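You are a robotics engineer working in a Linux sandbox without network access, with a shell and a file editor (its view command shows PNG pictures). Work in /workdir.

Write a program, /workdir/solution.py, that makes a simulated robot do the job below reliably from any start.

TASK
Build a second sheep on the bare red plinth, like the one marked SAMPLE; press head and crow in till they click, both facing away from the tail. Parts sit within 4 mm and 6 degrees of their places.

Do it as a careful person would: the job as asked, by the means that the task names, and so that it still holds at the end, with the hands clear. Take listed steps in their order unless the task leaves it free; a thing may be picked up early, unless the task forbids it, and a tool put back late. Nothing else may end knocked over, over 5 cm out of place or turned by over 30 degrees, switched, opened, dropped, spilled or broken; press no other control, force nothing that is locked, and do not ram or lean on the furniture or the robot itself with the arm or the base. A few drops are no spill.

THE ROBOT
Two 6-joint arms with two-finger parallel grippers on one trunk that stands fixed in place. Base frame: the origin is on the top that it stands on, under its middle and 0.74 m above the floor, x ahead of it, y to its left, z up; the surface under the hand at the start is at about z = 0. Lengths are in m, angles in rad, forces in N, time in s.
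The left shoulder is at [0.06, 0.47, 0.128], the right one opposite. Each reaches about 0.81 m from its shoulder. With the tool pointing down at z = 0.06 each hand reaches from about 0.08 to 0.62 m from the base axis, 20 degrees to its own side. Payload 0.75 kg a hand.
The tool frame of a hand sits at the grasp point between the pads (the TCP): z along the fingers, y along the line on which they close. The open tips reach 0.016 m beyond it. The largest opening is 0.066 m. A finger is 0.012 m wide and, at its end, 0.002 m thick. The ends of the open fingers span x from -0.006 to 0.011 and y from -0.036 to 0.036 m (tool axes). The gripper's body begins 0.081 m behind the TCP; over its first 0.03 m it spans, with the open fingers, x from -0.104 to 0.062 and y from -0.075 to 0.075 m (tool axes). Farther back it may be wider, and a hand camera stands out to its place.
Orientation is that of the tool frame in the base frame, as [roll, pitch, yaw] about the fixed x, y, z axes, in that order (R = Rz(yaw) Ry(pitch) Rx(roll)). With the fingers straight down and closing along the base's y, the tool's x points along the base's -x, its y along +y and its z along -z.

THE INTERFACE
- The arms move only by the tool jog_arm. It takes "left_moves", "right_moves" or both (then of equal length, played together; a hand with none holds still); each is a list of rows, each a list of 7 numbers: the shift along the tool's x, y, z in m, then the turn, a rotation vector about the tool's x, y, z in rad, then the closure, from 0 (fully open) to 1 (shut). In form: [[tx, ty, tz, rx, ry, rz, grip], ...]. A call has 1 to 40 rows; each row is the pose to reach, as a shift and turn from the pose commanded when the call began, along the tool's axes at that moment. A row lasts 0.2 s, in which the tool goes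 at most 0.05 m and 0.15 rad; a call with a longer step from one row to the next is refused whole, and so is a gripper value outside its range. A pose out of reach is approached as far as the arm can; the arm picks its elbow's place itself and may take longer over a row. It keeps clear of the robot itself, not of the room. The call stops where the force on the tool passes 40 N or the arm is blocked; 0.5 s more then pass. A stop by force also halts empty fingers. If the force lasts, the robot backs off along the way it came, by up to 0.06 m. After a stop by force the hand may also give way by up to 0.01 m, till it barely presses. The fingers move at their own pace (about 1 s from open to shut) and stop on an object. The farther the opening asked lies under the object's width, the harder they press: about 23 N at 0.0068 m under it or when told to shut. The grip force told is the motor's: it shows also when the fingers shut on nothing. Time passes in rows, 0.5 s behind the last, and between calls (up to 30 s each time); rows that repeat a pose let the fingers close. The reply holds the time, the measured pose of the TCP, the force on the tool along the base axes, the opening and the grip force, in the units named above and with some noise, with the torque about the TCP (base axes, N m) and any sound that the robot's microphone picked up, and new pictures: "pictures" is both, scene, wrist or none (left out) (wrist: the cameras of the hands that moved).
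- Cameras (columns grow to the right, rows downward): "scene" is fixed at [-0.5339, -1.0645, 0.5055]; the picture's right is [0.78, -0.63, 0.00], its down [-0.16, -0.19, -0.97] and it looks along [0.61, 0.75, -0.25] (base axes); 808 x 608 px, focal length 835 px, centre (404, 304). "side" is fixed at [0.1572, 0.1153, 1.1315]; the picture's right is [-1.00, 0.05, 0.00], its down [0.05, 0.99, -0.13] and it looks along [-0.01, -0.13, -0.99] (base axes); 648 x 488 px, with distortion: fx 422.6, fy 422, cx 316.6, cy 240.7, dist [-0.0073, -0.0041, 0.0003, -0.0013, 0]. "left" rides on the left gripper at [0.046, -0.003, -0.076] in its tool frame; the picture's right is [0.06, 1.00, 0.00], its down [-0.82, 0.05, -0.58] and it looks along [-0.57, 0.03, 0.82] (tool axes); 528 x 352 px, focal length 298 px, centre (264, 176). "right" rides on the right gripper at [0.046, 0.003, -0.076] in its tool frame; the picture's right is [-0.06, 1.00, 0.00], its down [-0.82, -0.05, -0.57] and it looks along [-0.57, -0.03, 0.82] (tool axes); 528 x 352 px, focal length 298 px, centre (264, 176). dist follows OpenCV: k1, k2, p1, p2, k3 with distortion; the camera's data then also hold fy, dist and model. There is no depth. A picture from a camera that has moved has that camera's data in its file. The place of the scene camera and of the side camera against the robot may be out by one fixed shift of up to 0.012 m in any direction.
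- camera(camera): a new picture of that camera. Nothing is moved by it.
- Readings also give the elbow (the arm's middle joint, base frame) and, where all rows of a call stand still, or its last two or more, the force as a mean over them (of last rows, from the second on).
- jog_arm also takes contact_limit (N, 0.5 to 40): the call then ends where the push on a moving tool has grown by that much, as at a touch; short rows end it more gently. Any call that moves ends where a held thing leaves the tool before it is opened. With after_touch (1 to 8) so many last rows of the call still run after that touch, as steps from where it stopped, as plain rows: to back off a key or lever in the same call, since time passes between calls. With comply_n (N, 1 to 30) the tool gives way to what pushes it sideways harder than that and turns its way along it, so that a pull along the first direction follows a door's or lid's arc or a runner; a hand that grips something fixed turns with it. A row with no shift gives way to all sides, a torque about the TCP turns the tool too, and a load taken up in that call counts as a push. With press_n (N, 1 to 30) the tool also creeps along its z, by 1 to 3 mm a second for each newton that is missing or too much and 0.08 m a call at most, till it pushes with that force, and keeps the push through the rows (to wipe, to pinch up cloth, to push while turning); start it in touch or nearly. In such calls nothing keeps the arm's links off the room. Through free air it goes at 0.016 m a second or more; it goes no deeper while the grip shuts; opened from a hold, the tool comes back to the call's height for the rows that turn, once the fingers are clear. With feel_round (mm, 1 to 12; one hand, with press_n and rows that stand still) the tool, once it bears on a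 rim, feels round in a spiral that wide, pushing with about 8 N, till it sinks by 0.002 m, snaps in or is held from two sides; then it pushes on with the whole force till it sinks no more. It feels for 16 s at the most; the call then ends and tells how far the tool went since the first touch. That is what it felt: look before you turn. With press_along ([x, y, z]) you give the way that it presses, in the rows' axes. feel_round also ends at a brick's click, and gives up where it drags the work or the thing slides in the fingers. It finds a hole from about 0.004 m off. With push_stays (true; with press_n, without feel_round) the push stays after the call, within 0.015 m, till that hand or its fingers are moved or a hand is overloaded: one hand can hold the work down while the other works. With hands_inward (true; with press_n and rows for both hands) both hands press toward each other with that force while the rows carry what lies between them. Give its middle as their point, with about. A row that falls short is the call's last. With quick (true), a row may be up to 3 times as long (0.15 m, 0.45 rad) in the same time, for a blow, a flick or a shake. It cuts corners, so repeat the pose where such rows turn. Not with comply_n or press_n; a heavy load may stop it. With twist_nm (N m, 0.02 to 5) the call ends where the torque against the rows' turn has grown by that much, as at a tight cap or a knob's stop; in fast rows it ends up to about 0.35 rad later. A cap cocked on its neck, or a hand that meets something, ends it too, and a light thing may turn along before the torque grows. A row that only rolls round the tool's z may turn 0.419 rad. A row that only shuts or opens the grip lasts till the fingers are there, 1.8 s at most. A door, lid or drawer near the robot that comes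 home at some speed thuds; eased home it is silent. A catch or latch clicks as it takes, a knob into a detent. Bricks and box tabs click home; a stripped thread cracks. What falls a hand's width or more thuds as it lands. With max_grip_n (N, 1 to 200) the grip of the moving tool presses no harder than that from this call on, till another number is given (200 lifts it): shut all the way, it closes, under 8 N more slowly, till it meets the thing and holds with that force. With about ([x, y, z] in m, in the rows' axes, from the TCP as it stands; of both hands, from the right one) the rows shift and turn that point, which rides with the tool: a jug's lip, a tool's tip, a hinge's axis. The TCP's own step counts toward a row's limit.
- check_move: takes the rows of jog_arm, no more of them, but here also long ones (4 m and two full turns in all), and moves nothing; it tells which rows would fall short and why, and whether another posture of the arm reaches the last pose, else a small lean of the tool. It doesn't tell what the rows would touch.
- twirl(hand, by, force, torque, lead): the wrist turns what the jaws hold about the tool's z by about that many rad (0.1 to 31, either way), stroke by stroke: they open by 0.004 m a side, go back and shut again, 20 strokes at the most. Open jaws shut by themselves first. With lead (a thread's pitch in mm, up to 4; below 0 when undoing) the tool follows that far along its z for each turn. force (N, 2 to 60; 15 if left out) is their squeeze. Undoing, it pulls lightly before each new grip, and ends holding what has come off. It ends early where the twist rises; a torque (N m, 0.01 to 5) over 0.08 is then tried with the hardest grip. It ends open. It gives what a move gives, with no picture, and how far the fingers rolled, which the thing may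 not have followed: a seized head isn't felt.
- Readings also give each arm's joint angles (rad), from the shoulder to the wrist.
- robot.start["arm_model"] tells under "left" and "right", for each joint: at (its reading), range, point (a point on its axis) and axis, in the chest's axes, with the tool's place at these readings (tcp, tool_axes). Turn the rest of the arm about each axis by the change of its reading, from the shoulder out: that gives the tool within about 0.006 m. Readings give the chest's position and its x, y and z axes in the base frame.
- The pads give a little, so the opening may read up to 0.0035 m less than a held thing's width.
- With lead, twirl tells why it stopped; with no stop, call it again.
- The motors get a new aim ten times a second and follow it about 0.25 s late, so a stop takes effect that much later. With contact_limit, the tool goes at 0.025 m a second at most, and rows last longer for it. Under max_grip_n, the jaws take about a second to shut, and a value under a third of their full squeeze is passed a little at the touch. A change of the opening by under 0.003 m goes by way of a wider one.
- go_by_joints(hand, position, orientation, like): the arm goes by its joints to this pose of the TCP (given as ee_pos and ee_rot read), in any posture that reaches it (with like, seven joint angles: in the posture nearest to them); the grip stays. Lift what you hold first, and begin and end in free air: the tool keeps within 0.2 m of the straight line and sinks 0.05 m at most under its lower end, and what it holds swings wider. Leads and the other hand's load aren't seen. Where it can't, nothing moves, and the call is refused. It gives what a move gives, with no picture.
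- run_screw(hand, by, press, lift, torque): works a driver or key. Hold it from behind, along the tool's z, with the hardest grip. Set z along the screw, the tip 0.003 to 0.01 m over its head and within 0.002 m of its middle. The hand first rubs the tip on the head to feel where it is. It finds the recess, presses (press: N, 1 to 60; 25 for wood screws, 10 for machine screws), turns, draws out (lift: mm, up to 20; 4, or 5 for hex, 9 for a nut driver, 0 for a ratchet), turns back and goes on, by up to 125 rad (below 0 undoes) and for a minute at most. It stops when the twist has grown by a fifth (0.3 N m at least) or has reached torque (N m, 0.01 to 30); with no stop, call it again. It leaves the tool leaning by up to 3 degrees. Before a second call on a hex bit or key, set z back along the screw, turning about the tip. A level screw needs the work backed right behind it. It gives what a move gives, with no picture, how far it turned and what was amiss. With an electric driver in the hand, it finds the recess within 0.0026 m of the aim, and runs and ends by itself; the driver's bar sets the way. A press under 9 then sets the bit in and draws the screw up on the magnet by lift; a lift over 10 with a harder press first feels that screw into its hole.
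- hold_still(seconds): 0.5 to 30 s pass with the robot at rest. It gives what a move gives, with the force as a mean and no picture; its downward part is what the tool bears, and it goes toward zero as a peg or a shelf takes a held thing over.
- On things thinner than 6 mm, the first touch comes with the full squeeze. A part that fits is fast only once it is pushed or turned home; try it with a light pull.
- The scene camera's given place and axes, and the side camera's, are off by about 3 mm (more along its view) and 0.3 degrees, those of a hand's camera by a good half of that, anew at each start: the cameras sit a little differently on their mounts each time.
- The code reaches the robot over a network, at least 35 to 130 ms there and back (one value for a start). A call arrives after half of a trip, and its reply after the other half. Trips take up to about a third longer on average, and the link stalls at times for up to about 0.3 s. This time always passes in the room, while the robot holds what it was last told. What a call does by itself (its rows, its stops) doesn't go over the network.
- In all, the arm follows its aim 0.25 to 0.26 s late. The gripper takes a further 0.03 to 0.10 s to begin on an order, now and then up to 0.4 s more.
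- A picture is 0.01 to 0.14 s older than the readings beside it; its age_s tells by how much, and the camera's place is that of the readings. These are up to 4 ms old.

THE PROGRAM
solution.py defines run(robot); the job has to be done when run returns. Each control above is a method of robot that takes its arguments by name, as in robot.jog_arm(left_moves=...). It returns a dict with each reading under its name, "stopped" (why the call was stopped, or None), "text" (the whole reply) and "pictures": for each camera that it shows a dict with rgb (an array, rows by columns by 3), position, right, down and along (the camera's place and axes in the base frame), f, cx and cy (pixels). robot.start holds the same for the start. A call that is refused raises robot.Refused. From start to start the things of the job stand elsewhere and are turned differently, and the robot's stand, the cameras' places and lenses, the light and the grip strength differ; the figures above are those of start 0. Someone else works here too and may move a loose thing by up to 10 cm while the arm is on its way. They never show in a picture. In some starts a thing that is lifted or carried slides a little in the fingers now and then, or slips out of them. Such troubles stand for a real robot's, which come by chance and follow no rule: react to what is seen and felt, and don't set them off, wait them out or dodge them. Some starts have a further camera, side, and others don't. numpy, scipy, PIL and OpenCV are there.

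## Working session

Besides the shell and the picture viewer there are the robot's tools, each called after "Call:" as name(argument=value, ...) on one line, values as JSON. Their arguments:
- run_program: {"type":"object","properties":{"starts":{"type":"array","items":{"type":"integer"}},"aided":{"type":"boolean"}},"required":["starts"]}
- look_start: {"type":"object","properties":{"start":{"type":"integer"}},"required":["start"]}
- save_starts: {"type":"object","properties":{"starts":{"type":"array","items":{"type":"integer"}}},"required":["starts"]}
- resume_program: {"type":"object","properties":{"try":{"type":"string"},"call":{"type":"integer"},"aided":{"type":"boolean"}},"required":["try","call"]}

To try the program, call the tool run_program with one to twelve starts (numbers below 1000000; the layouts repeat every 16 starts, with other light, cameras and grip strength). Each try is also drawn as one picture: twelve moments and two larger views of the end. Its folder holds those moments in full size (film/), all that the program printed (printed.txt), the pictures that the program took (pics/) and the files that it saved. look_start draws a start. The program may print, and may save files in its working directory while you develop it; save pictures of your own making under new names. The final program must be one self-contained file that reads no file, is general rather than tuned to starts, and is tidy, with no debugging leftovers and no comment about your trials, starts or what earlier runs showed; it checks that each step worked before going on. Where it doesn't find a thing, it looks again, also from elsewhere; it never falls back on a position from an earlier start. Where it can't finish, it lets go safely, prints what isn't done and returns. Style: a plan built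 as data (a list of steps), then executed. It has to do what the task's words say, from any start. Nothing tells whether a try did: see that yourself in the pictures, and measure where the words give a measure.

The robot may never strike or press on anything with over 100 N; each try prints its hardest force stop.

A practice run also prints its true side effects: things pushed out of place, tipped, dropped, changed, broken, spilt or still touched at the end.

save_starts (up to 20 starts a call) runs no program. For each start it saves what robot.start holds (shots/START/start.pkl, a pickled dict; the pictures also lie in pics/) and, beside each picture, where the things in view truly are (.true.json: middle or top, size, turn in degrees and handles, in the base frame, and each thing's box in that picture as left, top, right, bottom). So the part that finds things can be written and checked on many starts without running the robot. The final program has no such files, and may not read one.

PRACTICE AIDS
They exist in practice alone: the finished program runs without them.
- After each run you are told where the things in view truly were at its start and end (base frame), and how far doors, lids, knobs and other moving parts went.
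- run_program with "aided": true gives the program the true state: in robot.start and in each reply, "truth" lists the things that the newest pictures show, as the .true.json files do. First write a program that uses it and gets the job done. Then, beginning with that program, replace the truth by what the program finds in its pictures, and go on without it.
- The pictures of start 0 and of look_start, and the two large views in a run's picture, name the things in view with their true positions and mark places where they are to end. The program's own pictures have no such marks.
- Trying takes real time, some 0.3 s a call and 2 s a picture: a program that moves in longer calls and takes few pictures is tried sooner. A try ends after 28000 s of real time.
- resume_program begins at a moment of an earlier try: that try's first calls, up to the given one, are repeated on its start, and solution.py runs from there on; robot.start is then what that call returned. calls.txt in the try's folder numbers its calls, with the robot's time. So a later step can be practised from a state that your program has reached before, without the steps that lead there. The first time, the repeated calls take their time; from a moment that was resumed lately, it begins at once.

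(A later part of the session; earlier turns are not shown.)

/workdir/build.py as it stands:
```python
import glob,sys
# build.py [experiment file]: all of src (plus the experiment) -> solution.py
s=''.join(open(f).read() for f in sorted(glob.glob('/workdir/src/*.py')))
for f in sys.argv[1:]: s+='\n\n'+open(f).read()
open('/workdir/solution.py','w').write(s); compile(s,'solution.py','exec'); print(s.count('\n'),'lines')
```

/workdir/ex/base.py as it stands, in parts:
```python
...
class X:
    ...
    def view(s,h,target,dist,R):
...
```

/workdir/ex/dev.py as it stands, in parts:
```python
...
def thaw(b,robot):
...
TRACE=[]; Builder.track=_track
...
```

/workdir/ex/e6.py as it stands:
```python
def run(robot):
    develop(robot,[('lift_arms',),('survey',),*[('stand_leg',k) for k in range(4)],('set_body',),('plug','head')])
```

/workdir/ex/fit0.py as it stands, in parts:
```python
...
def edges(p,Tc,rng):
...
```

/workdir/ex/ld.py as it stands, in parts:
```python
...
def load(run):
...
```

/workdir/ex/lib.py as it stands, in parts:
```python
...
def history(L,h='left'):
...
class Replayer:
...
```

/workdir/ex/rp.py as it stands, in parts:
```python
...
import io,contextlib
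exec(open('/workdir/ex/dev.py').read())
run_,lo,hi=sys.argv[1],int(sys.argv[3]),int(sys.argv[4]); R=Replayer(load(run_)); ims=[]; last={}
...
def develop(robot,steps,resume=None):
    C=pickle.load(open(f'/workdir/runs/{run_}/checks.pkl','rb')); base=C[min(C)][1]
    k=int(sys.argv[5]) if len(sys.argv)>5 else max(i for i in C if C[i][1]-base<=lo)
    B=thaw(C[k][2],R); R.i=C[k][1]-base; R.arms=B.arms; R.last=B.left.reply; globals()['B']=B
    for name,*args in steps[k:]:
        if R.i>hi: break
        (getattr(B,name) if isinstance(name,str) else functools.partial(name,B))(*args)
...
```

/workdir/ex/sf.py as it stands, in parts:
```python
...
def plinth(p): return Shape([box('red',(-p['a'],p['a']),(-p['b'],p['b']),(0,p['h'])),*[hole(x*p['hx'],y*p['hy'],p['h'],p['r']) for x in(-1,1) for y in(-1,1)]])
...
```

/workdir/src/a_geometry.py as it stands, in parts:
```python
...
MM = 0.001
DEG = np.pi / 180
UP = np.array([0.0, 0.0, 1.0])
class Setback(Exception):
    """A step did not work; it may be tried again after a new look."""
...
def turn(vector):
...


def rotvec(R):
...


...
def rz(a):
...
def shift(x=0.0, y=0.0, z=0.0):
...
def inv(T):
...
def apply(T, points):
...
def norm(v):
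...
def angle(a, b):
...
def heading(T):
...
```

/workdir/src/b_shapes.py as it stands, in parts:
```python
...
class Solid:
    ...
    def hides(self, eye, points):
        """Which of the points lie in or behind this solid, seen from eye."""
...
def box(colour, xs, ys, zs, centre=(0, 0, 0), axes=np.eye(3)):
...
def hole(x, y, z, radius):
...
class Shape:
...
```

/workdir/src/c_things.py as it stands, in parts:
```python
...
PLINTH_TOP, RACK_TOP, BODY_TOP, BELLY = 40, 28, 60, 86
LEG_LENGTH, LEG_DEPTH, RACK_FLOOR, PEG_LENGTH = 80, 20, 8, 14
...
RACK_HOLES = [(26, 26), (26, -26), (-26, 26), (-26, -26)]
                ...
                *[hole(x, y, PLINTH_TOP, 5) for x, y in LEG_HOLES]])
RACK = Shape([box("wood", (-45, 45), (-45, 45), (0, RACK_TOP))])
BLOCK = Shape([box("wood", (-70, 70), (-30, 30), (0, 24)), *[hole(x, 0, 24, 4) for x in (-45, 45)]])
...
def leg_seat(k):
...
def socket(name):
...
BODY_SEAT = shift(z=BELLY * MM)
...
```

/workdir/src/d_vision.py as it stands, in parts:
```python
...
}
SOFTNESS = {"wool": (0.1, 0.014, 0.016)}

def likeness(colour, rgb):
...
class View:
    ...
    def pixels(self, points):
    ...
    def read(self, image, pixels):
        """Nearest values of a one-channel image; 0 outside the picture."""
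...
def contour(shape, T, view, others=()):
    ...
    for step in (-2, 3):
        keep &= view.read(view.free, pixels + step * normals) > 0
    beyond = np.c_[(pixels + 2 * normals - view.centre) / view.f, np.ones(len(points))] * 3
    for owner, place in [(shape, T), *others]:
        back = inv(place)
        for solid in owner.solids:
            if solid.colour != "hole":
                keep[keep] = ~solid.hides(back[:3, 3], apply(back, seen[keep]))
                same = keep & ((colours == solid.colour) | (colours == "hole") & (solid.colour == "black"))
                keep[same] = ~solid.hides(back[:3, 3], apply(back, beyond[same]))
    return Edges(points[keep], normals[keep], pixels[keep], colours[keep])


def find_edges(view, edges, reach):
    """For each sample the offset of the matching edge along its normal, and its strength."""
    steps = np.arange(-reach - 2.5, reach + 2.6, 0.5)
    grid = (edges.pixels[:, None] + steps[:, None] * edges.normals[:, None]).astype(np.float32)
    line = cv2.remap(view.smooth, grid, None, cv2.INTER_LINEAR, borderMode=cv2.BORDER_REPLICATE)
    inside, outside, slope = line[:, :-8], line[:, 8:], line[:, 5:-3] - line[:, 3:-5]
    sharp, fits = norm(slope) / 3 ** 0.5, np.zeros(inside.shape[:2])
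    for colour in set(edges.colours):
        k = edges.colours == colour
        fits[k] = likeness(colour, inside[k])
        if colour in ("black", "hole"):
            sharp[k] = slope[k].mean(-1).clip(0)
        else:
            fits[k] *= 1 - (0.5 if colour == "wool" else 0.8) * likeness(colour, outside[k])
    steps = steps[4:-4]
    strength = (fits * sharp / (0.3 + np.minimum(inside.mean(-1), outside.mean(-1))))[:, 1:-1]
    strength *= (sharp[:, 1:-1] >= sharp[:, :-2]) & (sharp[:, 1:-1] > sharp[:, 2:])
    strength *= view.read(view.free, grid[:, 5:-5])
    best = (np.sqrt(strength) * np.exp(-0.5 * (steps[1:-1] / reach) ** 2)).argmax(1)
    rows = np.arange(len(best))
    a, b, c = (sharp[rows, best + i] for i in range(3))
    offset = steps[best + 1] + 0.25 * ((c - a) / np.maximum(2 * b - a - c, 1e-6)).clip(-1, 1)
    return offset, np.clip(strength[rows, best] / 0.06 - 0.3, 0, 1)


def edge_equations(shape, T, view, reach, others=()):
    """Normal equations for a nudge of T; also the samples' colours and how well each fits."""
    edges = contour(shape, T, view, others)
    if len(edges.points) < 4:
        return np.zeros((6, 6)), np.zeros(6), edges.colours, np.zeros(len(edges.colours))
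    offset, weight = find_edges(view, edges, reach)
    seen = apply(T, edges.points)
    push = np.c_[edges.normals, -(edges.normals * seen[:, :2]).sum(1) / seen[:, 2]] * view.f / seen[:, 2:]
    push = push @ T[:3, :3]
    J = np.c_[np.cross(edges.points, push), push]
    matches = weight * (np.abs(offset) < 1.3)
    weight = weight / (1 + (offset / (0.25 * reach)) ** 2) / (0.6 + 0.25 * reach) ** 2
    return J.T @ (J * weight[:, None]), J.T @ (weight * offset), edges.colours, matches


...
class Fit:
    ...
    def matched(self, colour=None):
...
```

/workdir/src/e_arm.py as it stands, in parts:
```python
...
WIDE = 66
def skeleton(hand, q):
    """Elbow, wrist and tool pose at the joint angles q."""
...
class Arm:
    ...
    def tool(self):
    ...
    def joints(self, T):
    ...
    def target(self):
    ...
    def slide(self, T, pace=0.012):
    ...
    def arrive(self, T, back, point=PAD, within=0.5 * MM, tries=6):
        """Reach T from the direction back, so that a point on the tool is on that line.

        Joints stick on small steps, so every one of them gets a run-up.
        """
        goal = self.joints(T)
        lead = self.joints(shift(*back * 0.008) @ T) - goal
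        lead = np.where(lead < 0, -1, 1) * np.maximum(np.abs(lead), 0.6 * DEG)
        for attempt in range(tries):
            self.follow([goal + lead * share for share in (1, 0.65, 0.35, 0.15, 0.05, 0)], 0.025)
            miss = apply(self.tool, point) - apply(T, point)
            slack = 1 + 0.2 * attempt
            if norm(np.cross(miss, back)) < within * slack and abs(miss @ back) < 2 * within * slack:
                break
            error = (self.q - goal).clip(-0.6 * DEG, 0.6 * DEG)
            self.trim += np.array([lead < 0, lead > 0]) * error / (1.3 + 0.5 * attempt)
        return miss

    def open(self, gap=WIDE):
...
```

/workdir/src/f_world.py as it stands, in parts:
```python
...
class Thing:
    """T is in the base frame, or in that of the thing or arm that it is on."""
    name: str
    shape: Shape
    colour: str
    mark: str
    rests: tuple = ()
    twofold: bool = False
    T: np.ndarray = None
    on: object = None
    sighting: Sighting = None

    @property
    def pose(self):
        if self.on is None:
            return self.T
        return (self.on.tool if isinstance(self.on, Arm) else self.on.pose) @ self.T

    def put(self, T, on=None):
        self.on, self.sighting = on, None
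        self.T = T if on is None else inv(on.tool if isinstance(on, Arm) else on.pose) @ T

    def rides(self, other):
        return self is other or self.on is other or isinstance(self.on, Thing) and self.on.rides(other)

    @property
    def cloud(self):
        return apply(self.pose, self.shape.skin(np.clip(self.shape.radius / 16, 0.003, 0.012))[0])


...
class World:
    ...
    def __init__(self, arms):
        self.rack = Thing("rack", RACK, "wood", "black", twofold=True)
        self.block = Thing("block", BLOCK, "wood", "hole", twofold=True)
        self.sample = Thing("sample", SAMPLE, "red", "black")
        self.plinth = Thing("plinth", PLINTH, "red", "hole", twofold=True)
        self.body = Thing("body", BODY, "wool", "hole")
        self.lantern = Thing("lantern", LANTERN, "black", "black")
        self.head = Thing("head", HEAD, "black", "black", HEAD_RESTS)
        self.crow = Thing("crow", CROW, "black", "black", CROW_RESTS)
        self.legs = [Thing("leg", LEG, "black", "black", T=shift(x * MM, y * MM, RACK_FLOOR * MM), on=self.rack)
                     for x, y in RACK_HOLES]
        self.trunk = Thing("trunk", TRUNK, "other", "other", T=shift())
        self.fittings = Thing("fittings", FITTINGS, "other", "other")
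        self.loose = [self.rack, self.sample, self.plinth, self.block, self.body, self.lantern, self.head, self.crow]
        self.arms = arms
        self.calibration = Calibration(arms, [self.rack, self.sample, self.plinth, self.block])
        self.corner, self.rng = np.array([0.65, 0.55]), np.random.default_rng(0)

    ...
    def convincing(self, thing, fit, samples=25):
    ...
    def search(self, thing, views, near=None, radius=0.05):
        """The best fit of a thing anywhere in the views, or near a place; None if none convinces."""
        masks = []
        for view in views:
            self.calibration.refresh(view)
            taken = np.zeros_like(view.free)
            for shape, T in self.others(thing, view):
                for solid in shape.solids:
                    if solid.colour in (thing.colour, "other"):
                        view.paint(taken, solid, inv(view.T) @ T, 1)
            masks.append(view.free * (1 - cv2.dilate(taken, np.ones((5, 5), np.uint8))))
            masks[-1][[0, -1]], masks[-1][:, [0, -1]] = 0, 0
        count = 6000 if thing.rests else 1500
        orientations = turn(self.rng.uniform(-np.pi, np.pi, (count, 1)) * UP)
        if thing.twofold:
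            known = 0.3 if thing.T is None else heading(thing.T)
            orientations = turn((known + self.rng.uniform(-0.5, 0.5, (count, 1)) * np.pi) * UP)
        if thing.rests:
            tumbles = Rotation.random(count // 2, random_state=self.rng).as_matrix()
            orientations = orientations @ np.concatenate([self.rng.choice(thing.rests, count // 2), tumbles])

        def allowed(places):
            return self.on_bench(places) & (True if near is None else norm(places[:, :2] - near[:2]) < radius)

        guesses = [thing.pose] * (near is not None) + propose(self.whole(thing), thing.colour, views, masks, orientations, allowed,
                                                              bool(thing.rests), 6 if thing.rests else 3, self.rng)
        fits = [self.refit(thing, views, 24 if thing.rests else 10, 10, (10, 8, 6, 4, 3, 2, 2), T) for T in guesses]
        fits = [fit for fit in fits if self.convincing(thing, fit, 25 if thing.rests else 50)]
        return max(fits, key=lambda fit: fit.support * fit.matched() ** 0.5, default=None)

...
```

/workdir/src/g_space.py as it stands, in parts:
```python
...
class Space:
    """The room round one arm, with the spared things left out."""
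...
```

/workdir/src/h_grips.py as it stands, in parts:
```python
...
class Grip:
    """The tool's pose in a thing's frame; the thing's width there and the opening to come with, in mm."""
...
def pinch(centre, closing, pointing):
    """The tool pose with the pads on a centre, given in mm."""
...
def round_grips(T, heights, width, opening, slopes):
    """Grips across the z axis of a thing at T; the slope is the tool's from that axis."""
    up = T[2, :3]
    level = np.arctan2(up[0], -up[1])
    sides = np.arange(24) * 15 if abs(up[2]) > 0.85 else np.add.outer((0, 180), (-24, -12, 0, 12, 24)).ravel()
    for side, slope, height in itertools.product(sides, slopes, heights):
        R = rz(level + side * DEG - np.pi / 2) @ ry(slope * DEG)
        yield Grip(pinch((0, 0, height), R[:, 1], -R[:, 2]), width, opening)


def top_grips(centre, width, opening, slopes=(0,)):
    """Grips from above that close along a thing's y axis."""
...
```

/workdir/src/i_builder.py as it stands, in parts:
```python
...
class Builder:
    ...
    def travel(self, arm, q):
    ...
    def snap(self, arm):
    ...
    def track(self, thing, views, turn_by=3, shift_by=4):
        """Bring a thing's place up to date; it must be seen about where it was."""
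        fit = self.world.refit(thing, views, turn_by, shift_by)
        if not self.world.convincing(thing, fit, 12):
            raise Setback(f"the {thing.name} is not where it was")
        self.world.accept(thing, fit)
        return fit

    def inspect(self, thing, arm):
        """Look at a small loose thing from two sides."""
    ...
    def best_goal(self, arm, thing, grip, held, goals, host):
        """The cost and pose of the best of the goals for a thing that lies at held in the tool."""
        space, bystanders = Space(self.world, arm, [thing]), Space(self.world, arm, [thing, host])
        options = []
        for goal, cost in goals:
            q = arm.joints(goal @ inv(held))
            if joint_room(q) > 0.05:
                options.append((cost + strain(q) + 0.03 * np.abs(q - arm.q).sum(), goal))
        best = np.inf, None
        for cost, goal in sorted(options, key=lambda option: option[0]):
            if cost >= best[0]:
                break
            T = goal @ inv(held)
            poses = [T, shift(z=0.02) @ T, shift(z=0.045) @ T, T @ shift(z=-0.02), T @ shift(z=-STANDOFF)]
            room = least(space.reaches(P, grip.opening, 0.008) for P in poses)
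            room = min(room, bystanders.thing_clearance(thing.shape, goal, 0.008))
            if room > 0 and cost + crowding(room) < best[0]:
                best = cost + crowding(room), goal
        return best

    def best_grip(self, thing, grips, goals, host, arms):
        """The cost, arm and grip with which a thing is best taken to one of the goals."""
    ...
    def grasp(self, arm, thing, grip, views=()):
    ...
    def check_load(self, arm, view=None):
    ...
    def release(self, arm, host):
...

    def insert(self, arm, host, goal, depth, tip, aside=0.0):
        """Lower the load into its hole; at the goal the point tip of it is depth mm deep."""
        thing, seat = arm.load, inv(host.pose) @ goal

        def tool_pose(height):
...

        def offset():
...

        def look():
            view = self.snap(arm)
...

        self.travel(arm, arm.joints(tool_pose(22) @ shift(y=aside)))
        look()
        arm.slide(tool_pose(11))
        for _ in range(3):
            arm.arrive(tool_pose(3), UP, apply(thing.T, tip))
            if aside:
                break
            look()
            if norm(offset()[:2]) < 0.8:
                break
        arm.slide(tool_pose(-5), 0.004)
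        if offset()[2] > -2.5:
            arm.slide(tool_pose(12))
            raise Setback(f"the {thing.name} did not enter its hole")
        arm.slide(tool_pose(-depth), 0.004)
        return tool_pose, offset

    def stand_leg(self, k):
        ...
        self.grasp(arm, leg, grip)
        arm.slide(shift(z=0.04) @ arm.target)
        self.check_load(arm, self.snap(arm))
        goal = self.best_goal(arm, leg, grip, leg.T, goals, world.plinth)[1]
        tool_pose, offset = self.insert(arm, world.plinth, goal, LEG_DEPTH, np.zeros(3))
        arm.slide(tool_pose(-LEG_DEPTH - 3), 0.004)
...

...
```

View /workdir/v/a.png

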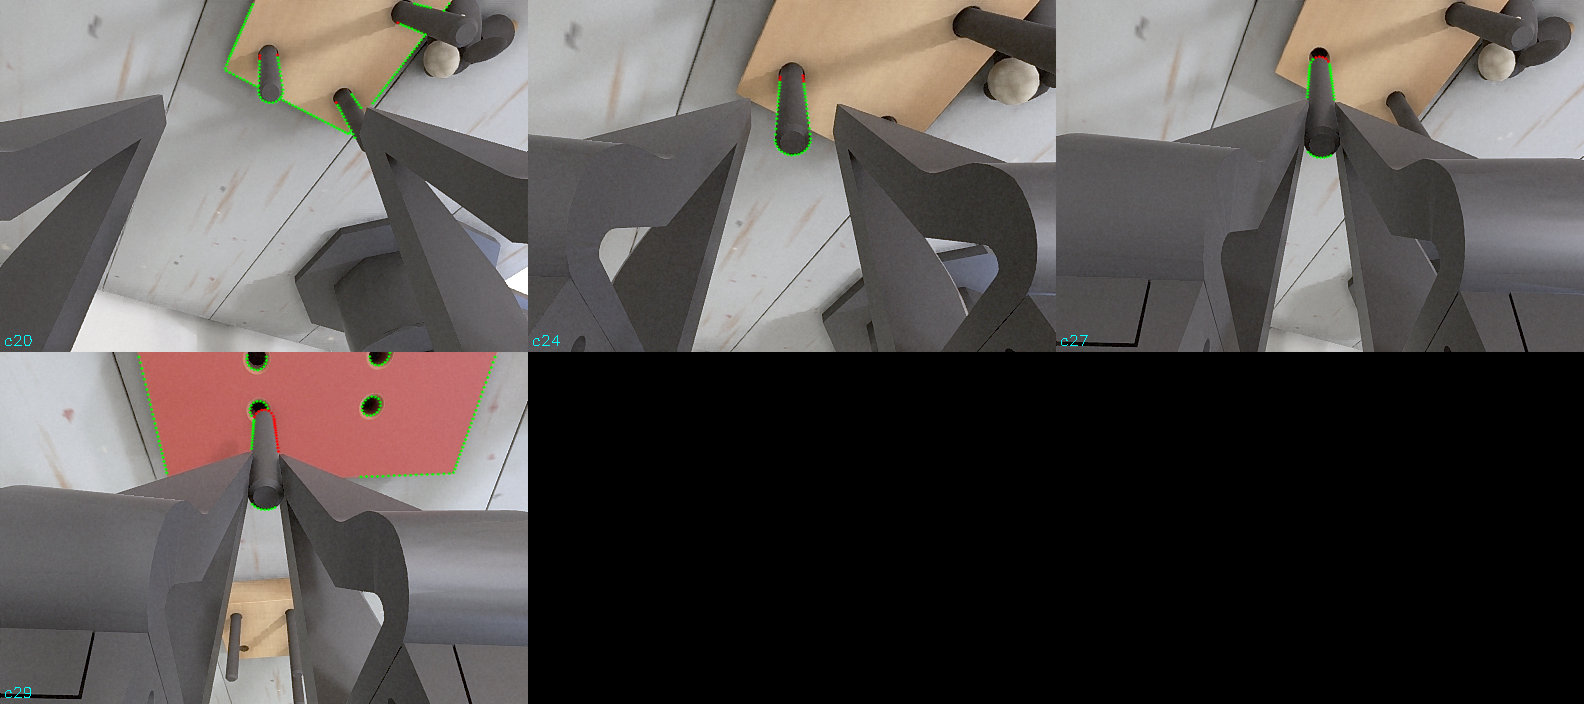

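```bash
cd /workdir && cat > ex/t3.py <<'E'
from lib import *
for run,i in (('011_start9',29),('011_start5',36),('011_start0',42)):
    L=load(run); im=L[i]['pictures']['left']['rgb'].astype(float); print(run)
    p=im[78:82,244:286].mean(0); 
    for c in range(3): print(' '.join(f'{x:3.0f}' for x in p[:,c]))
    print(' '.join(f'{x:3.0f}' for x in p@[.299,.587,.114]))
E
python ex/t3.py
```

```text
011_start9
134 132 133 132 131 130 130 126 115  64  53  49  51  53  53  54  56  58  60  61  61  61  64  64  65  68  70  70  72  75  84  99 118 130 134 133 136 137 137 136 137 137
 48  47  48  48  48  46  46  49  57  32  38  39  42  43  43  45  46  47  49  50  50  51  52  53  54  56  58  58  61  63  66  64  55  50  49  47  49  51  51  50  49  50
 37  38  39  39  38  37  36  40  49  26  32  33  36  38  38  38  40  41  42  43  43  42  44  45  47  49  51  51  55  56  60  57  47  41  40  39  40  43  42  40  40  40
 72  72  73  72  71  70  70  71  73  41  42  41  44  45  46  47  48  50  51  53  53  53  55  55  57  59  61  61  64  66  71  74  73  73  73  72  74  76  76  74  74  75
011_start5
128 126 123 121 120 120 118 110  88  68  61  58  58  56  54  56  57  54  49  45  46  48  46  47  48  42  42  45  55  85 109 116 117 118 118 121 119 118 122 126 124 125
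 51  50  48  47  48  48  48  56  60  58  56  56  56  54  51  53  53  51  46  43  44  47  44  44  46  42  40  37  34  45  50  47  44  45  48  48  47  46  51  52  50  50
 48  47  46  44  44  44  47  54  60  59  58  59  60  57  53  54  55  52  48  45  45  47  44  43  45  41  38  35  32  43  46  44  41  42  42  43  43  42  45  48  46  46
 73  73  70  69  69  69  69  72  68  61  58  57  58  55  52  54  54  52  47  44  45  48  44  45  46  42  40  39  40  57  67  67  66  66  68  69  68  67  72  74  72  72
011_start0
139 139 138 136 135 134 132 130 128 125 120 111  90  64  54  49  46  43  40  37  34  33  31  33  34  32  32  32  32  33  35  36  38  48  84 114 115 118 119 120 122 124
 54  55  56  53  52  53  53  52  52  51  50  55  54  46  45  42  40  36  32  31  26  26  24  26  27  26  26  27  25  28  29  29  29  29  46  56  45  45  45  45  47  48
 47  48  48  46  45  46  46  45  44  44  44  49  50  43  42  39  36  33  29  27  22  22  21  22  23  22  22  22  21  23  26  26  24  23  38  48  38  38  38  39  40  40
 79  79  80  77  76  76  76  75  73  72  71  71  64  51  48  44  41  38  34  32  28  27  26  28  28  27  27  28  26  29  31  31  31  34  56  72  65  66  67  67  69  70
```

```bash
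cd /workdir && python - <<'E'
s=open('src/d_vision.py').read()
a=s.index('def find_edges'); b=s.index('def edge_equations')
s=s[:a]+'''def find_edges(view, edges, reach):
    """For each sample the offset of the matching edge along its normal, and its strength."""
    steps = np.arange(-reach - 4, reach + 2.6, 0.5)
    grid = (edges.pixels[:, None] + steps[:, None] * edges.normals[:, None]).astype(np.float32)
    line = cv2.remap(view.smooth, grid, None, cv2.INTER_LINEAR, borderMode=cv2.BORDER_REPLICATE)
    deeper, inside, outside = line[:, :-11], line[:, 3:-8], line[:, 11:]
    after, before = line[:, 8:-3], line[:, 6:-5]
    sharp, fits = norm(after - before) / 3 ** 0.5, np.zeros(inside.shape[:2])
    for colour in set(edges.colours):
        k = edges.colours == colour
        fits[k] = likeness(colour, inside[k])
        if colour in ("black", "hole"):
            sharp[k] = (after[k].max(-1) - before[k].max(-1)).clip(0)
            fits[k] = np.maximum(fits[k], likeness(colour, deeper[k]))
        else:
            fits[k] *= 1 - (0.5 if colour == "wool" else 0.8) * likeness(colour, outside[k])
    steps = steps[7:-4]
    strength = (fits * sharp / (0.3 + np.minimum(inside.mean(-1), outside.mean(-1))))[:, 1:-1]
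    strength *= (sharp[:, 1:-1] >= sharp[:, :-2]) & (sharp[:, 1:-1] > sharp[:, 2:])
    strength *= view.read(view.free, grid[:, 8:-5])
    best = (np.sqrt(strength) * np.exp(-0.5 * (steps[1:-1] / reach) ** 2)).argmax(1)
    rows = np.arange(len(best))
    a, b, c = (sharp[rows, best + i] for i in range(3))
    offset = steps[best + 1] + 0.25 * ((c - a) / np.maximum(2 * b - a - c, 1e-6)).clip(-1, 1)
    return offset, np.clip(strength[rows, best] / 0.06 - 0.3, 0, 1)


'''+s[b:]
s=s.replace('''                same = keep & ((colours == solid.colour) | (colours == "hole") & (solid.colour == "black"))
                keep[same] = ~solid.hides(back[:3, 3], apply(back, beyond[same]))''','''            same = keep & ((colours == solid.colour) | np.isin(colours, DARK) & (solid.colour in DARK))
            keep[same] = ~solid.hides(back[:3, 3], apply(back, beyond[same]))''')
s=s.replace('if colour in ("black", "hole"):','if colour in DARK:').replace('SOFTNESS = {','DARK = ("black", "hole")\nSOFTNESS = {')
open('src/d_vision.py','w').write(s)
s=open('src/c_things.py').read()
s=s.replace('RACK = Shape([box("wood", (-45, 45), (-45, 45), (0, RACK_TOP))])','RACK = Shape([box("wood", (-45, 45), (-45, 45), (0, RACK_TOP)), *[hole(x, y, RACK_TOP, 5.5) for x, y in RACK_HOLES]])')
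open('src/c_things.py','w').write(s)
E
export OMP_NUM_THREADS=1; for r in 9 5 0; do python ex/rp.py 011_start$r ex/e6.py 1 60; done
```

```text
END Setback('the leg is not where it was')
c20 rack s=0.90/156 m=0.84 [0.2 0.  0.3] [-0.9  0.9  0.3]
c24 leg s=0.71/17 m=0.71 [-0.1 -0.   0. ] [ 0.1  0.1 -0. ]
c27 leg s=0.29/5 m=0.29 [ 0.7 -1.5  0.9] [2.8 1.8 1.2]
END Setback('the leg is not where it was')
c26 rack s=0.92/131 m=0.87 [0.1 0.  0.1] [-1.8 -0.6  2. ]
c31 leg s=0.00/0 m=0.00 [0. 0. 0.] [ 0. -0.  0.]
END Setback('the leg is not where it was')
c26 rack s=0.85/139 m=0.79 [ 0.  -0.1  0.3] [-0.9  1.3  2. ]
c31 leg s=0.00/0 m=0.00 [-0. -0. -0.] [ 0. -0. -0.]
```

```bash
cd /workdir && python - <<'E'
s=open('src/f_world.py').read()
s=s.replace('''        orientations = turn(self.rng.uniform(-np.pi, np.pi, (count, 1)) * UP)
        if thing.twofold:
            known = 0.3 if thing.T is None else heading(thing.T)
            orientations = turn((known + self.rng.uniform(-0.5, 0.5, (count, 1)) * np.pi) * UP)
''','''        known = 0.0 if thing.T is None else heading(thing.T)
        orientations = turn((known + self.rng.uniform(-np.pi, np.pi, (count, 1)) / thing.symmetry) * UP)
''')
s=s.replace('twofold: bool = False','symmetry: int = 1').replace('"black", twofold=True','"black", symmetry=4').replace('twofold=True','symmetry=2')
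open('src/f_world.py','w').write(s)
E
export OMP_NUM_THREADS=1; sed -i 's/B=thaw(C\[k\]\[2\],R);/B=thaw(C[k][2],R);/' ex/rp.py; for r in 9 5 0; do python ex/rp.py 011_start$r ex/e6.py 1 60 2; done
```

```text
END SystemExit('log ends')
c20 rack s=0.91/156 m=0.85 [-0.   0.2  0.3] [-0.9 -0.9  0.4]
c24 leg s=0.82/69 m=0.82 [ 0.  -0.1 -0.1] [ 0.5 -0.6  0.3]
c27 leg s=0.79/39 m=0.79 [-0.1 -0.5  0.1] [ 0.4  0.  -0.4]
c29 plinth s=0.95/118 m=0.89 [-0.   0.1 -0.1] [0.8 0.3 1.6]
c29 leg s=0.77/36 m=0.77 [ 0.1 -0.   0.1] [-0.1  0.4 -0.4]
END SystemExit('log ends')
c26 rack s=0.93/132 m=0.89 [-0.1 -0.   0.1] [1.8 0.6 2. ]
c31 leg s=0.88/75 m=0.88 [0.2 0.2 0.2] [ 0.3  0.3 -1. ]
c34 leg s=0.82/40 m=0.82 [0.1 0.4 0.2] [-0.4  0.2 -0.2]
c36 plinth s=0.93/95 m=0.78 [-0.  -0.  -0.1] [0.1 0.  1.5]
c36 leg s=0.81/40 m=0.81 [ 0.2 -0.1  0.1] [ 0.2  0.3 -0.1]
END SystemExit('log ends')
c26 rack s=0.86/140 m=0.81 [-0.   0.1  0.3] [ 1.  -1.3  1.8]
c31 leg s=0.86/74 m=0.86 [ 0.1 -0.1  0. ] [ 0.3 -0.3 -0.3]
c34 leg s=0.84/42 m=0.84 [0.5 0.7 0.1] [-0.8  0.7 -0. ]
c36 plinth s=0.91/86 m=0.72 [ 0. -0.  0.] [-0.2  0.5  0.8]
c36 leg s=0.83/41 m=0.83 [-0.  -0.1  0. ] [ 0.2 -0.  -0.1]
c42 plinth s=0.88/84 m=0.64 [-0. -0.  0.] [ 0.1 -0.3 -0.3]
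c42 leg s=0.82/42 m=0.82 [0.1 1.3 0.1] [-1.4  0.  -0.5]
```

```bash
cd /workdir && python - <<'E'
s=open('src/i_builder.py').read()
a=s.index('        def look():'); b=s.index('        arm.slide(tool_pose(-5), 0.004)')
s=s[:a]+'''        self.travel(arm, arm.joints(tool_pose(22) @ shift(y=aside)))
        view = self.snap(arm)
        self.track(host, [view], 2, 3)
        self.check_load(arm, view)
        arm.slide(tool_pose(18))
        arm.slide(tool_pose(11))
        for _ in range(3):
            arm.arrive(tool_pose(3), UP, apply(thing.T, tip))
            if thing is self.world.body:
                break
            self.track(host, [self.snap(arm)], 1, 2)
            if norm(offset()[:2]) < 0.8:
                break
        print(thing.name, offset().round(1), end=" ")
'''+s[b:]
s=s.replace("LEG_DEPTH, np.zeros(3))","LEG_DEPTH, np.zeros(3), 0.014)")
s=s.replace('''        arm.slide(shift(z=0.04) @ arm.target)
        self.check_load(arm, self.snap(arm))
        goal = self.best_goal(arm, leg''','''        arm.slide(shift(z=0.04) @ arm.target)
        self.check_load(arm)
        goal = self.best_goal(arm, leg''')
open('src/i_builder.py','w').write(s)
E
python build.py ex/dev.py ex/e6.py
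```

```text
1519 lines
```

Call:
run_program(starts=[0,9], aided=true)

```text
start 0: the program ran to its end; ended at 101 s after 68 calls; force stops 0; side effects: sheep leg is still touched; picture: runs/012_start0/film.png
truly, at the start (base frame, m): red drilled plinth middle [0.322, 0.173, 0.02], turned 179.0 degrees; black dowel leg middle [0.199, 0.366, 0.048], turned -90.0 degrees; black dowel leg middle [0.251, 0.366, 0.048], turned -90.0 degrees; black dowel leg middle [0.199, 0.314, 0.048], turned -90.0 degrees; black dowel leg middle [0.251, 0.314, 0.048], turned -90.0 degrees; woolly sheep body middle [0.4, 0.369, 0.03], turned -97.0 degrees; black sheep head middle [0.103, -0.097, 0.012], turned -7.0 degrees; wooden crow middle [0.149, 0.069, 0.009], turned 65.0 degrees; cracked chimney middle [0.265, -0.405, 0.062], turned -90.0 degrees; yellow acorn finial middle [0.317, -0.25, 0.175], turned -90.0 degrees; yellow acorn finial middle [0.224, -0.304, 0.175], turned -90.0 degrees; scrap tray middle [0.275, -0.54, 0.015], turned -90.0 degrees; leaflet middle [0.584, -0.33, 0.133], turned -90.0 degrees; round lantern roof middle [0.255, -0.25, 0.189], turned -90.0 degrees; white chimney middle [0.255, -0.25, 0.086], turned -90.0 degrees; black candle lantern middle [0.255, -0.25, 0.084], turned -90.0 degrees
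truly, at the end (base frame, m): red drilled plinth middle [0.322, 0.173, 0.02], turned 179.0 degrees; black dowel leg middle [0.199, 0.366, 0.048], turned -90.0 degrees; black dowel leg middle [0.353, 0.185, 0.06], turned -108.0 degrees; black dowel leg middle [0.199, 0.314, 0.048], turned -90.0 degrees; black dowel leg middle [0.353, 0.161, 0.081], turned -120.0 degrees; woolly sheep body middle [0.4, 0.369, 0.03], turned -97.0 degrees; black sheep head middle [0.103, -0.097, 0.012], turned -7.0 degrees; wooden crow middle [0.149, 0.069, 0.009], turned 65.0 degrees; finished sample sheep middle [0.529, 0.129, 0.097], turned -82.0 degrees; yellow acorn finial middle [0.224, -0.304, 0.175], turned -90.0 degrees; yellow acorn finial middle [0.317, -0.25, 0.175], turned -90.0 degrees; cracked chimney middle [0.265, -0.405, 0.062], turned -90.0 degrees; round lantern roof middle [0.255, -0.25, 0.189], turned -90.0 degrees; scrap tray middle [0.275, -0.54, 0.015], turned -90.0 degrees; yellow acorn finial middle [0.224, -0.196, 0.175], turned -90.0 degrees; white chimney middle [0.255, -0.25, 0.086], turned -90.0 degrees
leg [-0.2 -0.3  3.3] FAILED (3, 'stand_leg', 1) Setback('the plinth is not where it was')
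wall 171

start 9: the program ran to its end; ended at 56 s after 37 calls; force stops 0; side effects: sheep leg is still touched; picture: runs/012_start9/film.png
truly, at the start (base frame, m): red drilled plinth middle [0.227, 0.066, 0.02], turned 176.0 degrees; black dowel leg middle [0.249, 0.316, 0.048], turned -90.0 degrees; black dowel leg middle [0.301, 0.316, 0.048], turned -90.0 degrees; black dowel leg middle [0.249, 0.264, 0.048], turned -90.0 degrees; black dowel leg middle [0.301, 0.264, 0.048], turned -90.0 degrees; woolly sheep body middle [0.435, 0.203, 0.03], turned -60.0 degrees; black sheep head middle [0.204, 0.249, 0.012], turned 144.0 degrees; wooden crow middle [0.212, -0.077, 0.008], turned 63.0 degrees; cracked chimney middle [0.315, -0.455, 0.062], turned -90.0 degrees; yellow acorn finial middle [0.274, -0.354, 0.175], turned -90.0 degrees; yellow acorn finial middle [0.367, -0.3, 0.175], turned -90.0 degrees; round lantern roof middle [0.305, -0.3, 0.189], turned -90.0 degrees; white chimney middle [0.305, -0.3, 0.086], turned -90.0 degrees; scrap tray middle [0.325, -0.59, 0.015], turned -90.0 degrees; yellow acorn finial middle [0.274, -0.246, 0.175], turned -90.0 degrees; black candle lantern middle [0.305, -0.3, 0.084], turned -90.0 degrees
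truly, at the end (base frame, m): red drilled plinth middle [0.227, 0.066, 0.02], turned 176.0 degrees; black dowel leg middle [0.249, 0.316, 0.048], turned -90.0 degrees; black dowel leg middle [0.258, 0.075, 0.092], turned -124.0 degrees; black dowel leg middle [0.249, 0.264, 0.048], turned -90.0 degrees; black dowel leg middle [0.301, 0.264, 0.048], turned -90.0 degrees; woolly sheep body middle [0.435, 0.203, 0.03], turned -60.0 degrees; black sheep head middle [0.204, 0.249, 0.012], turned 144.0 degrees; wooden crow middle [0.212, -0.077, 0.008], turned 63.0 degrees; yellow acorn finial middle [0.274, -0.354, 0.175], turned -90.0 degrees; yellow acorn finial middle [0.367, -0.3, 0.175], turned -90.0 degrees; round lantern roof middle [0.305, -0.3, 0.189], turned -90.0 degrees; cracked chimney middle [0.315, -0.455, 0.062], turned -90.0 degrees; yellow acorn finial middle [0.274, -0.246, 0.175], turned -90.0 degrees; white chimney middle [0.305, -0.3, 0.086], turned -90.0 degrees; finished sample sheep middle [0.578, 0.094, 0.097], turned -94.0 degrees; scrap tray middle [0.325, -0.59, 0.015], turned -90.0 degrees
leg [ 0.1 -0.2  3.9] FAILED (2, 'stand_leg', 0) Setback('the leg did not enter its hole')
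wall 90
```

```bash
cd /workdir && export OMP_NUM_THREADS=1; python ex/rp.py 012_start0 ex/e6.py 60 70; cat > ex/hq.py <<'E'
# hq.py RUN lo hi [hand]: commanded and measured tool poses per call
from lib import *
L=load(sys.argv[1]); h=sys.argv[4] if len(sys.argv)>4 else 'left'
for i,c,q,d in history(L,h):
    if int(sys.argv[2])<=i<=int(sys.argv[3]):
        print(i,len(d['kw'].get(h+'_moves',[])),'cmd',(skeleton(h,c)[2][:3,3]/MM).round(1),'at',(np.array(d[h+'_ee_pos'])/MM).round(1),'q-c',np.degrees(q-c).round(2),'F',np.round(d[h+'_contact_force']),'gap',round(d[h+'_finger_gap']/MM,1),d['stopped'] or '', d.get('sound') or '')
E
python ex/hq.py 012_start9 29 37; grep -v "^ " runs/012_start9/trace.txt | tail -9
```

```text
END Setback('the plinth is not where it was')
c61 plinth s=0.85/94 m=0.61 [ 0.1 -0.   0. ] [-0.1  0.4 -0.4]
c61 leg s=0.86/43 m=0.86 [0.  0.  0.1] [ 0.1  0.  -0.3]
c68 plinth s=0.81/83 m=0.15 [-0.1 -0.   0.2] [ 0.5 -0.7  0.2]
30 3 cmd [262.2  72.7 140.6] at [260.1  75.7 135. ] q-c [-0.18  0.07  0.97  0.26 -0.24 -0.47] F [-6. 11. -4.] gap 8.9  
31 2 cmd [259.7  77.5 127.4] at [258.9  77.6 126.6] q-c [-0.09  0.21 -0.16  0.01  0.33  0.08] F [ 1. -3.  4.] gap 8.9  
32 8 cmd [257.7  76.6 119.5] at [258.9  77.8 117.6] q-c [ 0.16  0.29 -0.07  0.11  0.25 -0.39] F [1. 0. 2.] gap 8.9  
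33 8 cmd [257.6  76.3 120.7] at [259.2  77.5 117.8] q-c [ 0.22  0.41 -0.06  0.06  0.16 -0.25] F [ 1. -3.  4.] gap 8.9  
34 8 cmd [257.4  76.3 121.5] at [258.6  77.1 120.1] q-c [ 0.04  0.34 -0.24  0.32  0.37 -0.4 ] F [ 1. -1.  5.] gap 8.9  
36 3 cmd [257.4  76.3 113.4] at [258.6  76.6 114. ] q-c [ 0.01  0.19 -0.4   0.36  0.48 -0.48] F [ 2. -3.  9.] gap 8.9  
37 3 cmd [258.7  73.5 150. ] at [258.   75.9 127.6] q-c [ 0.03  2.08  1.21  0.05 -0.77  0.02] F [-0.  0. -6.] gap 8.9  
--- 2 stand_leg [0] call 17
c20 rack s=0.92/152 m=0.84 [-0.1  0.   0.1] [-0.3 -1.4  0.1]
c25 leg s=0.85/71 m=0.85 [-0.1 -0.2  0. ] [ 0.4 -0.3  0.3]
c29 plinth s=0.95/111 m=0.88 [-0.   0.1 -0.1] [ 1.2 -0.4  1.5]
c29 leg s=0.87/40 m=0.87 [ 0.9  0.  -0.1] [-0.1  1.2 -0.4]
c35 plinth s=0.91/103 m=0.79 [0. 0. 0.] [ 0.   0.1 -0. ]
Traceback (most recent call last):
<run_path>.Setback: the leg did not enter its hole
```

View /workdir/v/a.png

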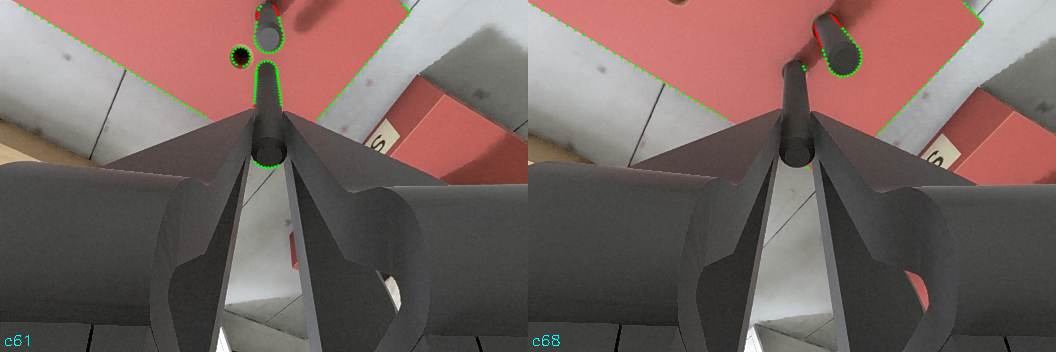

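```bash
cd /workdir && python - <<'E'
from pickle import load
L=load(open('runs/012_start9/log.pkl','rb')); print(list(L[36].keys())); print(L[36]['text'][:900])
E
```

```text
['stopped', 'text', 'time', 'left_ee_pos', 'left_ee_rot', 'left_contact_force', 'left_torque', 'left_finger_gap', 'left_finger_force', 'left_joint angles', 'left_elbow', 'right_ee_pos', 'right_ee_rot', 'right_contact_force', 'right_torque', 'right_finger_gap', 'right_finger_force', 'right_joint angles', 'right_elbow', "left joints allow a turn about the tool's z of", 'chest position', 'chest axes', 'truth', 'pictures', 'call', 'kw', 'note']
time: 54.9
left_ee_pos: [0.2586, 0.0766, 0.114]
left_ee_rot: [-3.122, -0.021, -1.857]
left_contact_force: [1.9, -2.9, 8.7]
left_torque: [0.32, 0.13, -0.01]
left_finger_gap: 0.0089
left_finger_force: 22.9
left_joint angles: [1.103, 0.304, 0.0, 1.546, 0.002, 1.262, 2.386]
left_elbow: [0.1261, 0.339, 0.3959]
right_ee_pos: [0.3271, -0.4702, 0.3197]
right_ee_rot: [3.141, -0.003, 3.138]
right_contact_force: [2.2, 0.5, 0.7]
right_torque: [0.01, 0.0, 0.0]
right_finger_gap: 0.066
right_finger_force: 0.1
right_joint angles: [0.0, -0.258, 0.0, 1.538, 0.0, 1.868, 0.002]
right_elbow: [0.041, -0.47, 0.433]
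left joints allow a turn about the tool's z of: [5.411, -0.524]
chest position: [0.0002, -0.0001, 0.1279]
chest axes: [[1.0, 0.0, 0.0], [0.0, 1.0, 0.0], [0.0, 0.0, 1.0]]
```

```bash
cd /workdir && python - <<'E'
s=open('src/i_builder.py').read()
s=s.replace('''        if not self.world.convincing(thing, fit, 12):
            raise''','''        if fit.support < 0.45 or fit.matched() < 12:
            thing.lost = True
            raise''')
a=s.index('    def insert(self'); 
s=s[:a]+'''    def insert(self, arm, host, seat, sunk, aside):
        """Lower the load into its hole; at its seat on the host it is sunk by so many mm."""
        thing = arm.load
        self.travel(arm, arm.joints(self.over(arm, host, seat, sunk + 22) @ shift(y=aside)))
        view = self.snap(arm)
        self.track(host, [view], 2, 3)
        self.check_load(arm, view)
        for height in (18, 11):
            arm.slide(self.over(arm, host, seat, sunk + height))
        tip = np.array([0, 0, thing.shape.low[2]])
        for _ in range(3):
            arm.arrive(self.over(arm, host, seat, sunk + 3), UP, apply(thing.T, tip))
            if thing is self.world.body:
                break
            self.track(host, [self.snap(arm)], 1, 2)
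            if norm((apply(inv(host.pose @ seat) @ thing.pose, tip) - tip)[:2]) < 0.8 * MM:
                break
        print(thing.name, ((apply(inv(host.pose @ seat) @ thing.pose, tip) - tip) / MM).round(1), end=" ")
        if self.lower(arm, host, seat, sunk - 4, 6) > sunk - 3:
            arm.slide(self.over(arm, host, seat, sunk + 15))
            raise Setback(f"the {thing.name} did not enter its hole")

    def over(self, arm, host, seat, height):
        """The tool pose that holds the load so many mm over its seat."""
        return host.pose @ seat @ shift(z=height * MM) @ inv(arm.load.T)

    def lower(self, arm, host, seat, goal, give):
        """Lower the load to goal mm over its seat, or till the arm yields by give mm; tells where it got."""
        def height(tool):
            return (inv(host.pose @ seat) @ tool @ arm.load.T)[2, 3] / MM

        while height(arm.tool) > goal + 0.5 and height(arm.target) > height(arm.tool) - give + 0.5:
            arm.slide(self.over(arm, host, seat, max(height(arm.tool) - give, min(goal, height(arm.target) - 1.5))), 0.004)
            TRACE.append(f"c{len(arm.robot.log) - 1} lower {height(arm.target):.1f} {height(arm.tool):.1f} {arm.force.round(0)} {arm.reply['text'].split('chest position')[0].split(']')[-1].strip()} {'CLICK' * ('click' in arm.reply['text'])}")
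        return height(arm.tool)

    def ease(self, arm):
        """Take the pressure off."""
        arm.slide(shift(z=arm.tool[2, 3] - arm.target[2, 3]) @ arm.target, 0.004)

    def stand_leg(self, k):
        world, leg = self.world, self.world.legs[k]
        goals = [(world.plinth.pose @ leg_seat(k) @ pose(rz(a * 15 * DEG)), 0) for a in range(24)]
        _, arm, grip = self.best_grip(leg, list(round_grips(leg.pose, [66], 10, 28, [0])), goals, world.plinth, [self.left])
        self.grasp(arm, leg, grip)
        arm.slide(shift(z=0.04) @ arm.target)
        self.check_load(arm)
        seat = inv(world.plinth.pose) @ self.best_goal(arm, leg, grip, leg.T, goals, world.plinth)[1]
        self.insert(arm, world.plinth, seat, LEG_DEPTH, 0.014)
        print("left", self.lower(arm, world.plinth, seat, -2, 6).round(1))
        self.ease(arm)
        self.release(arm, world.plinth)
        leg.T = leg_seat(k)
        self.track(world.plinth, [self.snap(arm)])

    def set_body(self):
        world, body = self.world, self.world.body
        goals = [(world.plinth.pose @ pose(rz(a)) @ BODY_SEAT, 0) for a in (0, np.pi)]
        _, arm, grip = self.best_grip(body, list(top_grips((0, 0, 35), 57, WIDE)), goals, world.plinth, [self.left])
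        self.grasp(arm, body, grip)
        arm.slide(shift(z=0.04) @ arm.target)
        self.check_load(arm, self.snap(arm))
        seat = inv(world.plinth.pose) @ self.best_goal(arm, body, grip, body.T, goals, world.plinth)[1]
        self.insert(arm, world.plinth, seat, 14, 0.075)
        print("left", self.lower(arm, world.plinth, seat, -4, 10).round(1))
        self.ease(arm)
        self.release(arm, world.plinth)
        body.T = seat
        self.track(world.plinth, [self.snap(arm)])

    def plug(self, name):
        world = self.world
        thing = getattr(world, name)
        views = self.inspect(thing, self.left if thing.pose[1, 3] > -0.13 else self.right)
        heights, width, opening = {"head": ([8, 10], 22, 36), "crow": ([3.5, 5], 16, 28)}[name]
        grips = list(round_grips(thing.pose, heights, width, opening, [s * a for a in range(40, 91, 5) for s in (1, -1)]))
        goals = [(world.body.pose @ socket(name) @ shift(z=4 * MM) @ pose(rz(a * 15 * DEG)), abs(a) / 30) for a in range(-11, 13)]
        cost, arm, grip = self.best_grip(thing, grips, goals, world.body, self.arms)
        if arm is None:
            raise Setback(f"no grip on the {name}")
        print(name, arm.hand, "cost", round(cost, 2), "slope", np.degrees(angle(-grip.T[:3, 2], UP)).round(), "cam up", grip.T[2, 0].round(1), "tilt", np.degrees(angle(-(thing.pose @ grip.T)[:3, 2], UP)).round())
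        self.grasp(arm, thing, grip, views)
        arm.slide(shift(z=0.04) @ arm.target)
        self.check_load(arm, self.snap(arm))
        seat = inv(world.body.pose) @ self.best_goal(arm, thing, grip, thing.T, goals, world.body)[1] @ shift(z=-4 * MM)
        self.insert(arm, world.body, seat, PEG_LENGTH, 0)
        print("left", self.lower(arm, world.body, seat, 3, 5).round(1))
        self.ease(arm)
        self.check_load(arm, self.snap(arm))
        self.release(arm, world.body)
        view = self.snap(arm)
        self.track(world.body, [view])
        self.track(thing, [view], 6, 3)
        print(name, "sits", (thing.T[:3, 3] / MM).round(1), np.degrees(rotvec(thing.T[:3, :3])).round(1))
'''
open('src/i_builder.py','w').write(s)
s=open('src/f_world.py').read()
s=s.replace("    sighting: Sighting = None\n","    sighting: Sighting = None\n    lost: bool = False\n")
s=s.replace("        self.on, self.sighting = on, None\n","        self.on, self.sighting, self.lost = on, None, False\n")
open('src/f_world.py','w').write(s)
s=open('src/e_arm.py').read()
s=s.replace("abs(miss @ back) < 2 * within * slack","abs(miss @ back) < 3 * within * slack")
open('src/e_arm.py','w').write(s)
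E
python build.py ex/dev.py ex/e6.py; export OMP_NUM_THREADS=1; python ex/rp.py 012_start0 ex/e6.py 1 70 2 | tail -12
```

```text
1530 lines
leg [-0.2 -0.3 23.3] Traceback (most recent call last):
  File "/workdir/ex/rp.py", line 32, in <module>
    try: run(R)
         ~~~^^^
  File "<string>", line 2, in run
  File "/workdir/ex/rp.py", line 30, in develop
    (getattr(B,name) if isinstance(name,str) else functools.partial(name,B))(*args)
    ~~~~~~~~~~~~~~~~~~~~~~~~~~~~~~~~~~~~~~~~~~~~~~~~~~~~~~~~~~~~~~~~~~~~~~~~^^^^^^^
  File "<string>", line 1430, in stand_leg
  File "<string>", line 1400, in insert
  File "<string>", line 1415, in lower
NameError: name 'TRACE' is not defined. Did you mean: 'RACK'?
```

```bash
cd /workdir && sed -i "s#^exec(open('/workdir/ex/dev.py').read())#exec(open('/workdir/ex/dev.py').read()); import lib; lib.TRACE=TRACE#" ex/rp.py; export OMP_NUM_THREADS=1; python ex/rp.py 012_start0 ex/e6.py 1 70 2 | tail -4
cat > ex/t4.py <<'E'
from lib import *
exec(open('/workdir/ex/dev.py').read())
for run in sys.argv[1:]:
    C=pickle.load(open(f'/workdir/runs/{run}/checks.pkl','rb')); R=Replayer([{}]); B=thaw(C[max(C)][2],R); W=B.world
    for k,l in enumerate(W.legs): l.on=W.plinth; l.T=leg_seat(k)
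    B.left.load=None
    t=time.time(); goals=[(W.plinth.pose@pose(rz(a))@BODY_SEAT,0) for a in(0,np.pi)]
    print(run,B.best_grip(W.body,list(top_grips((0,0,35),57,WIDE)),goals,W.plinth,[B.left])[0],time.time()-t)
    W.body.on=W.plinth; W.body.T=BODY_SEAT; W.body.sighting=None
    for name in('head','crow'):
        thing=getattr(W,name); t=time.time()
        if thing.T is None: print(name,'missing'); continue
        heights,width,opening={"head":([8,10],22,36),"crow":([3.5,5],16,28)}[name]
        grips=list(round_grips(thing.pose,heights,width,opening,[s*a for a in range(40,91,5) for s in(1,-1)]))
        goals=[(W.body.pose@socket(name)@shift(z=4*MM)@pose(rz(a*15*DEG)),abs(a)/30) for a in range(-11,13)]
        cost,arm,grip=B.best_grip(thing,grips,goals,W.body,B.arms)
        print(name,cost,arm and (arm.hand,np.degrees(angle(-grip.T[:3,2],UP)).round(),grip.T[2,0].round(1),np.degrees(angle(-(thing.pose@grip.T)[:3,2],UP)).round()),round(time.time()-t,1))
E
python ex/t4.py 012_start0 012_start9 011_start5 | sed 's/np.float64//g'
```

```text
c57 leg s=0.86/74 m=0.86 [0. 0. 0.] [ 0.3 -0.2 -0.3]
c61 plinth s=0.85/94 m=0.61 [ 0.1 -0.   0. ] [-0.1  0.4 -0.4]
c61 leg s=0.86/43 m=0.86 [0.  0.  0.1] [ 0.1  0.  -0.3]
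c68 plinth s=0.81/83 m=0.15 [-0.1 -0.   0.2] [ 0.5 -0.7  0.2]
012_start0 inf 0.10136818885803223
head 1.3912485242486483 ('left', (85.0), (-1.0), (29.0)) 1.8
crow inf None 1.6
012_start9 inf 0.0358128547668457
head 1.769047994466047 ('left', (75.0), (1.0), (15.0)) 1.5
crow 4.221637303718414 ('left', (80.0), (-1.0), (6.0)) 1.5
011_start5 inf 0.033715248107910156
head inf None 0.5
crow 2.4234663895407307 ('right', (75.0), (1.0), (66.0)) 0.9
```

```bash
cd /workdir && python - <<'E'
s=open('src/i_builder.py').read()
s=s.replace("Space(self.world, arm, [thing, host])","Space(self.world, arm, [thing, *host])")
s=s.replace("goals, world.plinth, [self.left])\n        self.grasp(arm, leg","goals, [world.plinth], [self.left])\n        self.grasp(arm, leg").replace("leg.T, goals, world.plinth)","leg.T, goals, [world.plinth])")
s=s.replace("goals, world.plinth, [self.left])","goals, [world.plinth, *world.legs], [self.left])").replace("body.T, goals, world.plinth)","body.T, goals, [world.plinth, *world.legs])")
s=s.replace("goals, world.body","goals, [world.body]")
open('src/i_builder.py','w').write(s)
s=open('src/h_grips.py').read()
s=s.replace("yield Grip(pinch((0, 0, height), R[:, 1], -R[:, 2]), width, opening)","yield Grip(pinch((0, 0, height) + 1.5 * R[:, 2], R[:, 1], -R[:, 2]), width, opening)")
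open('src/h_grips.py','w').write(s)
s=open('ex/t4.py').read()
s=s.replace("goals,W.plinth,","goals,[W.plinth,*W.legs],").replace("goals,W.body,","goals,[W.body],")
open('ex/t4.py','w').write(s)
E
export OMP_NUM_THREADS=1; python ex/t4.py 012_start0 012_start9 011_start5 | sed 's/np.float64//g'; python build.py ex/dev.py ex/e6.py
```

```text
012_start0 0.6552888572081695 0.12543058395385742
head 1.2609006785014825 ('left', (85.0), (-1.0), (29.0)) 2.5
crow 2.431077505474368 ('left', (80.0), (-1.0), (14.0)) 3.5
012_start9 0.7783057949379311 0.02566385269165039
head 1.6712942435944709 ('left', (75.0), (1.0), (15.0)) 1.8
crow 2.821681497788703 ('left', (80.0), (-1.0), (6.0)) 1.7
011_start5 0.7090530616411067 0.023729562759399414
head 1.524120151162175 ('right', (65.0), (0.9), (11.0)) 0.6
crow 1.997722238600998 ('right', (75.0), (1.0), (66.0)) 1.0
1530 lines
```

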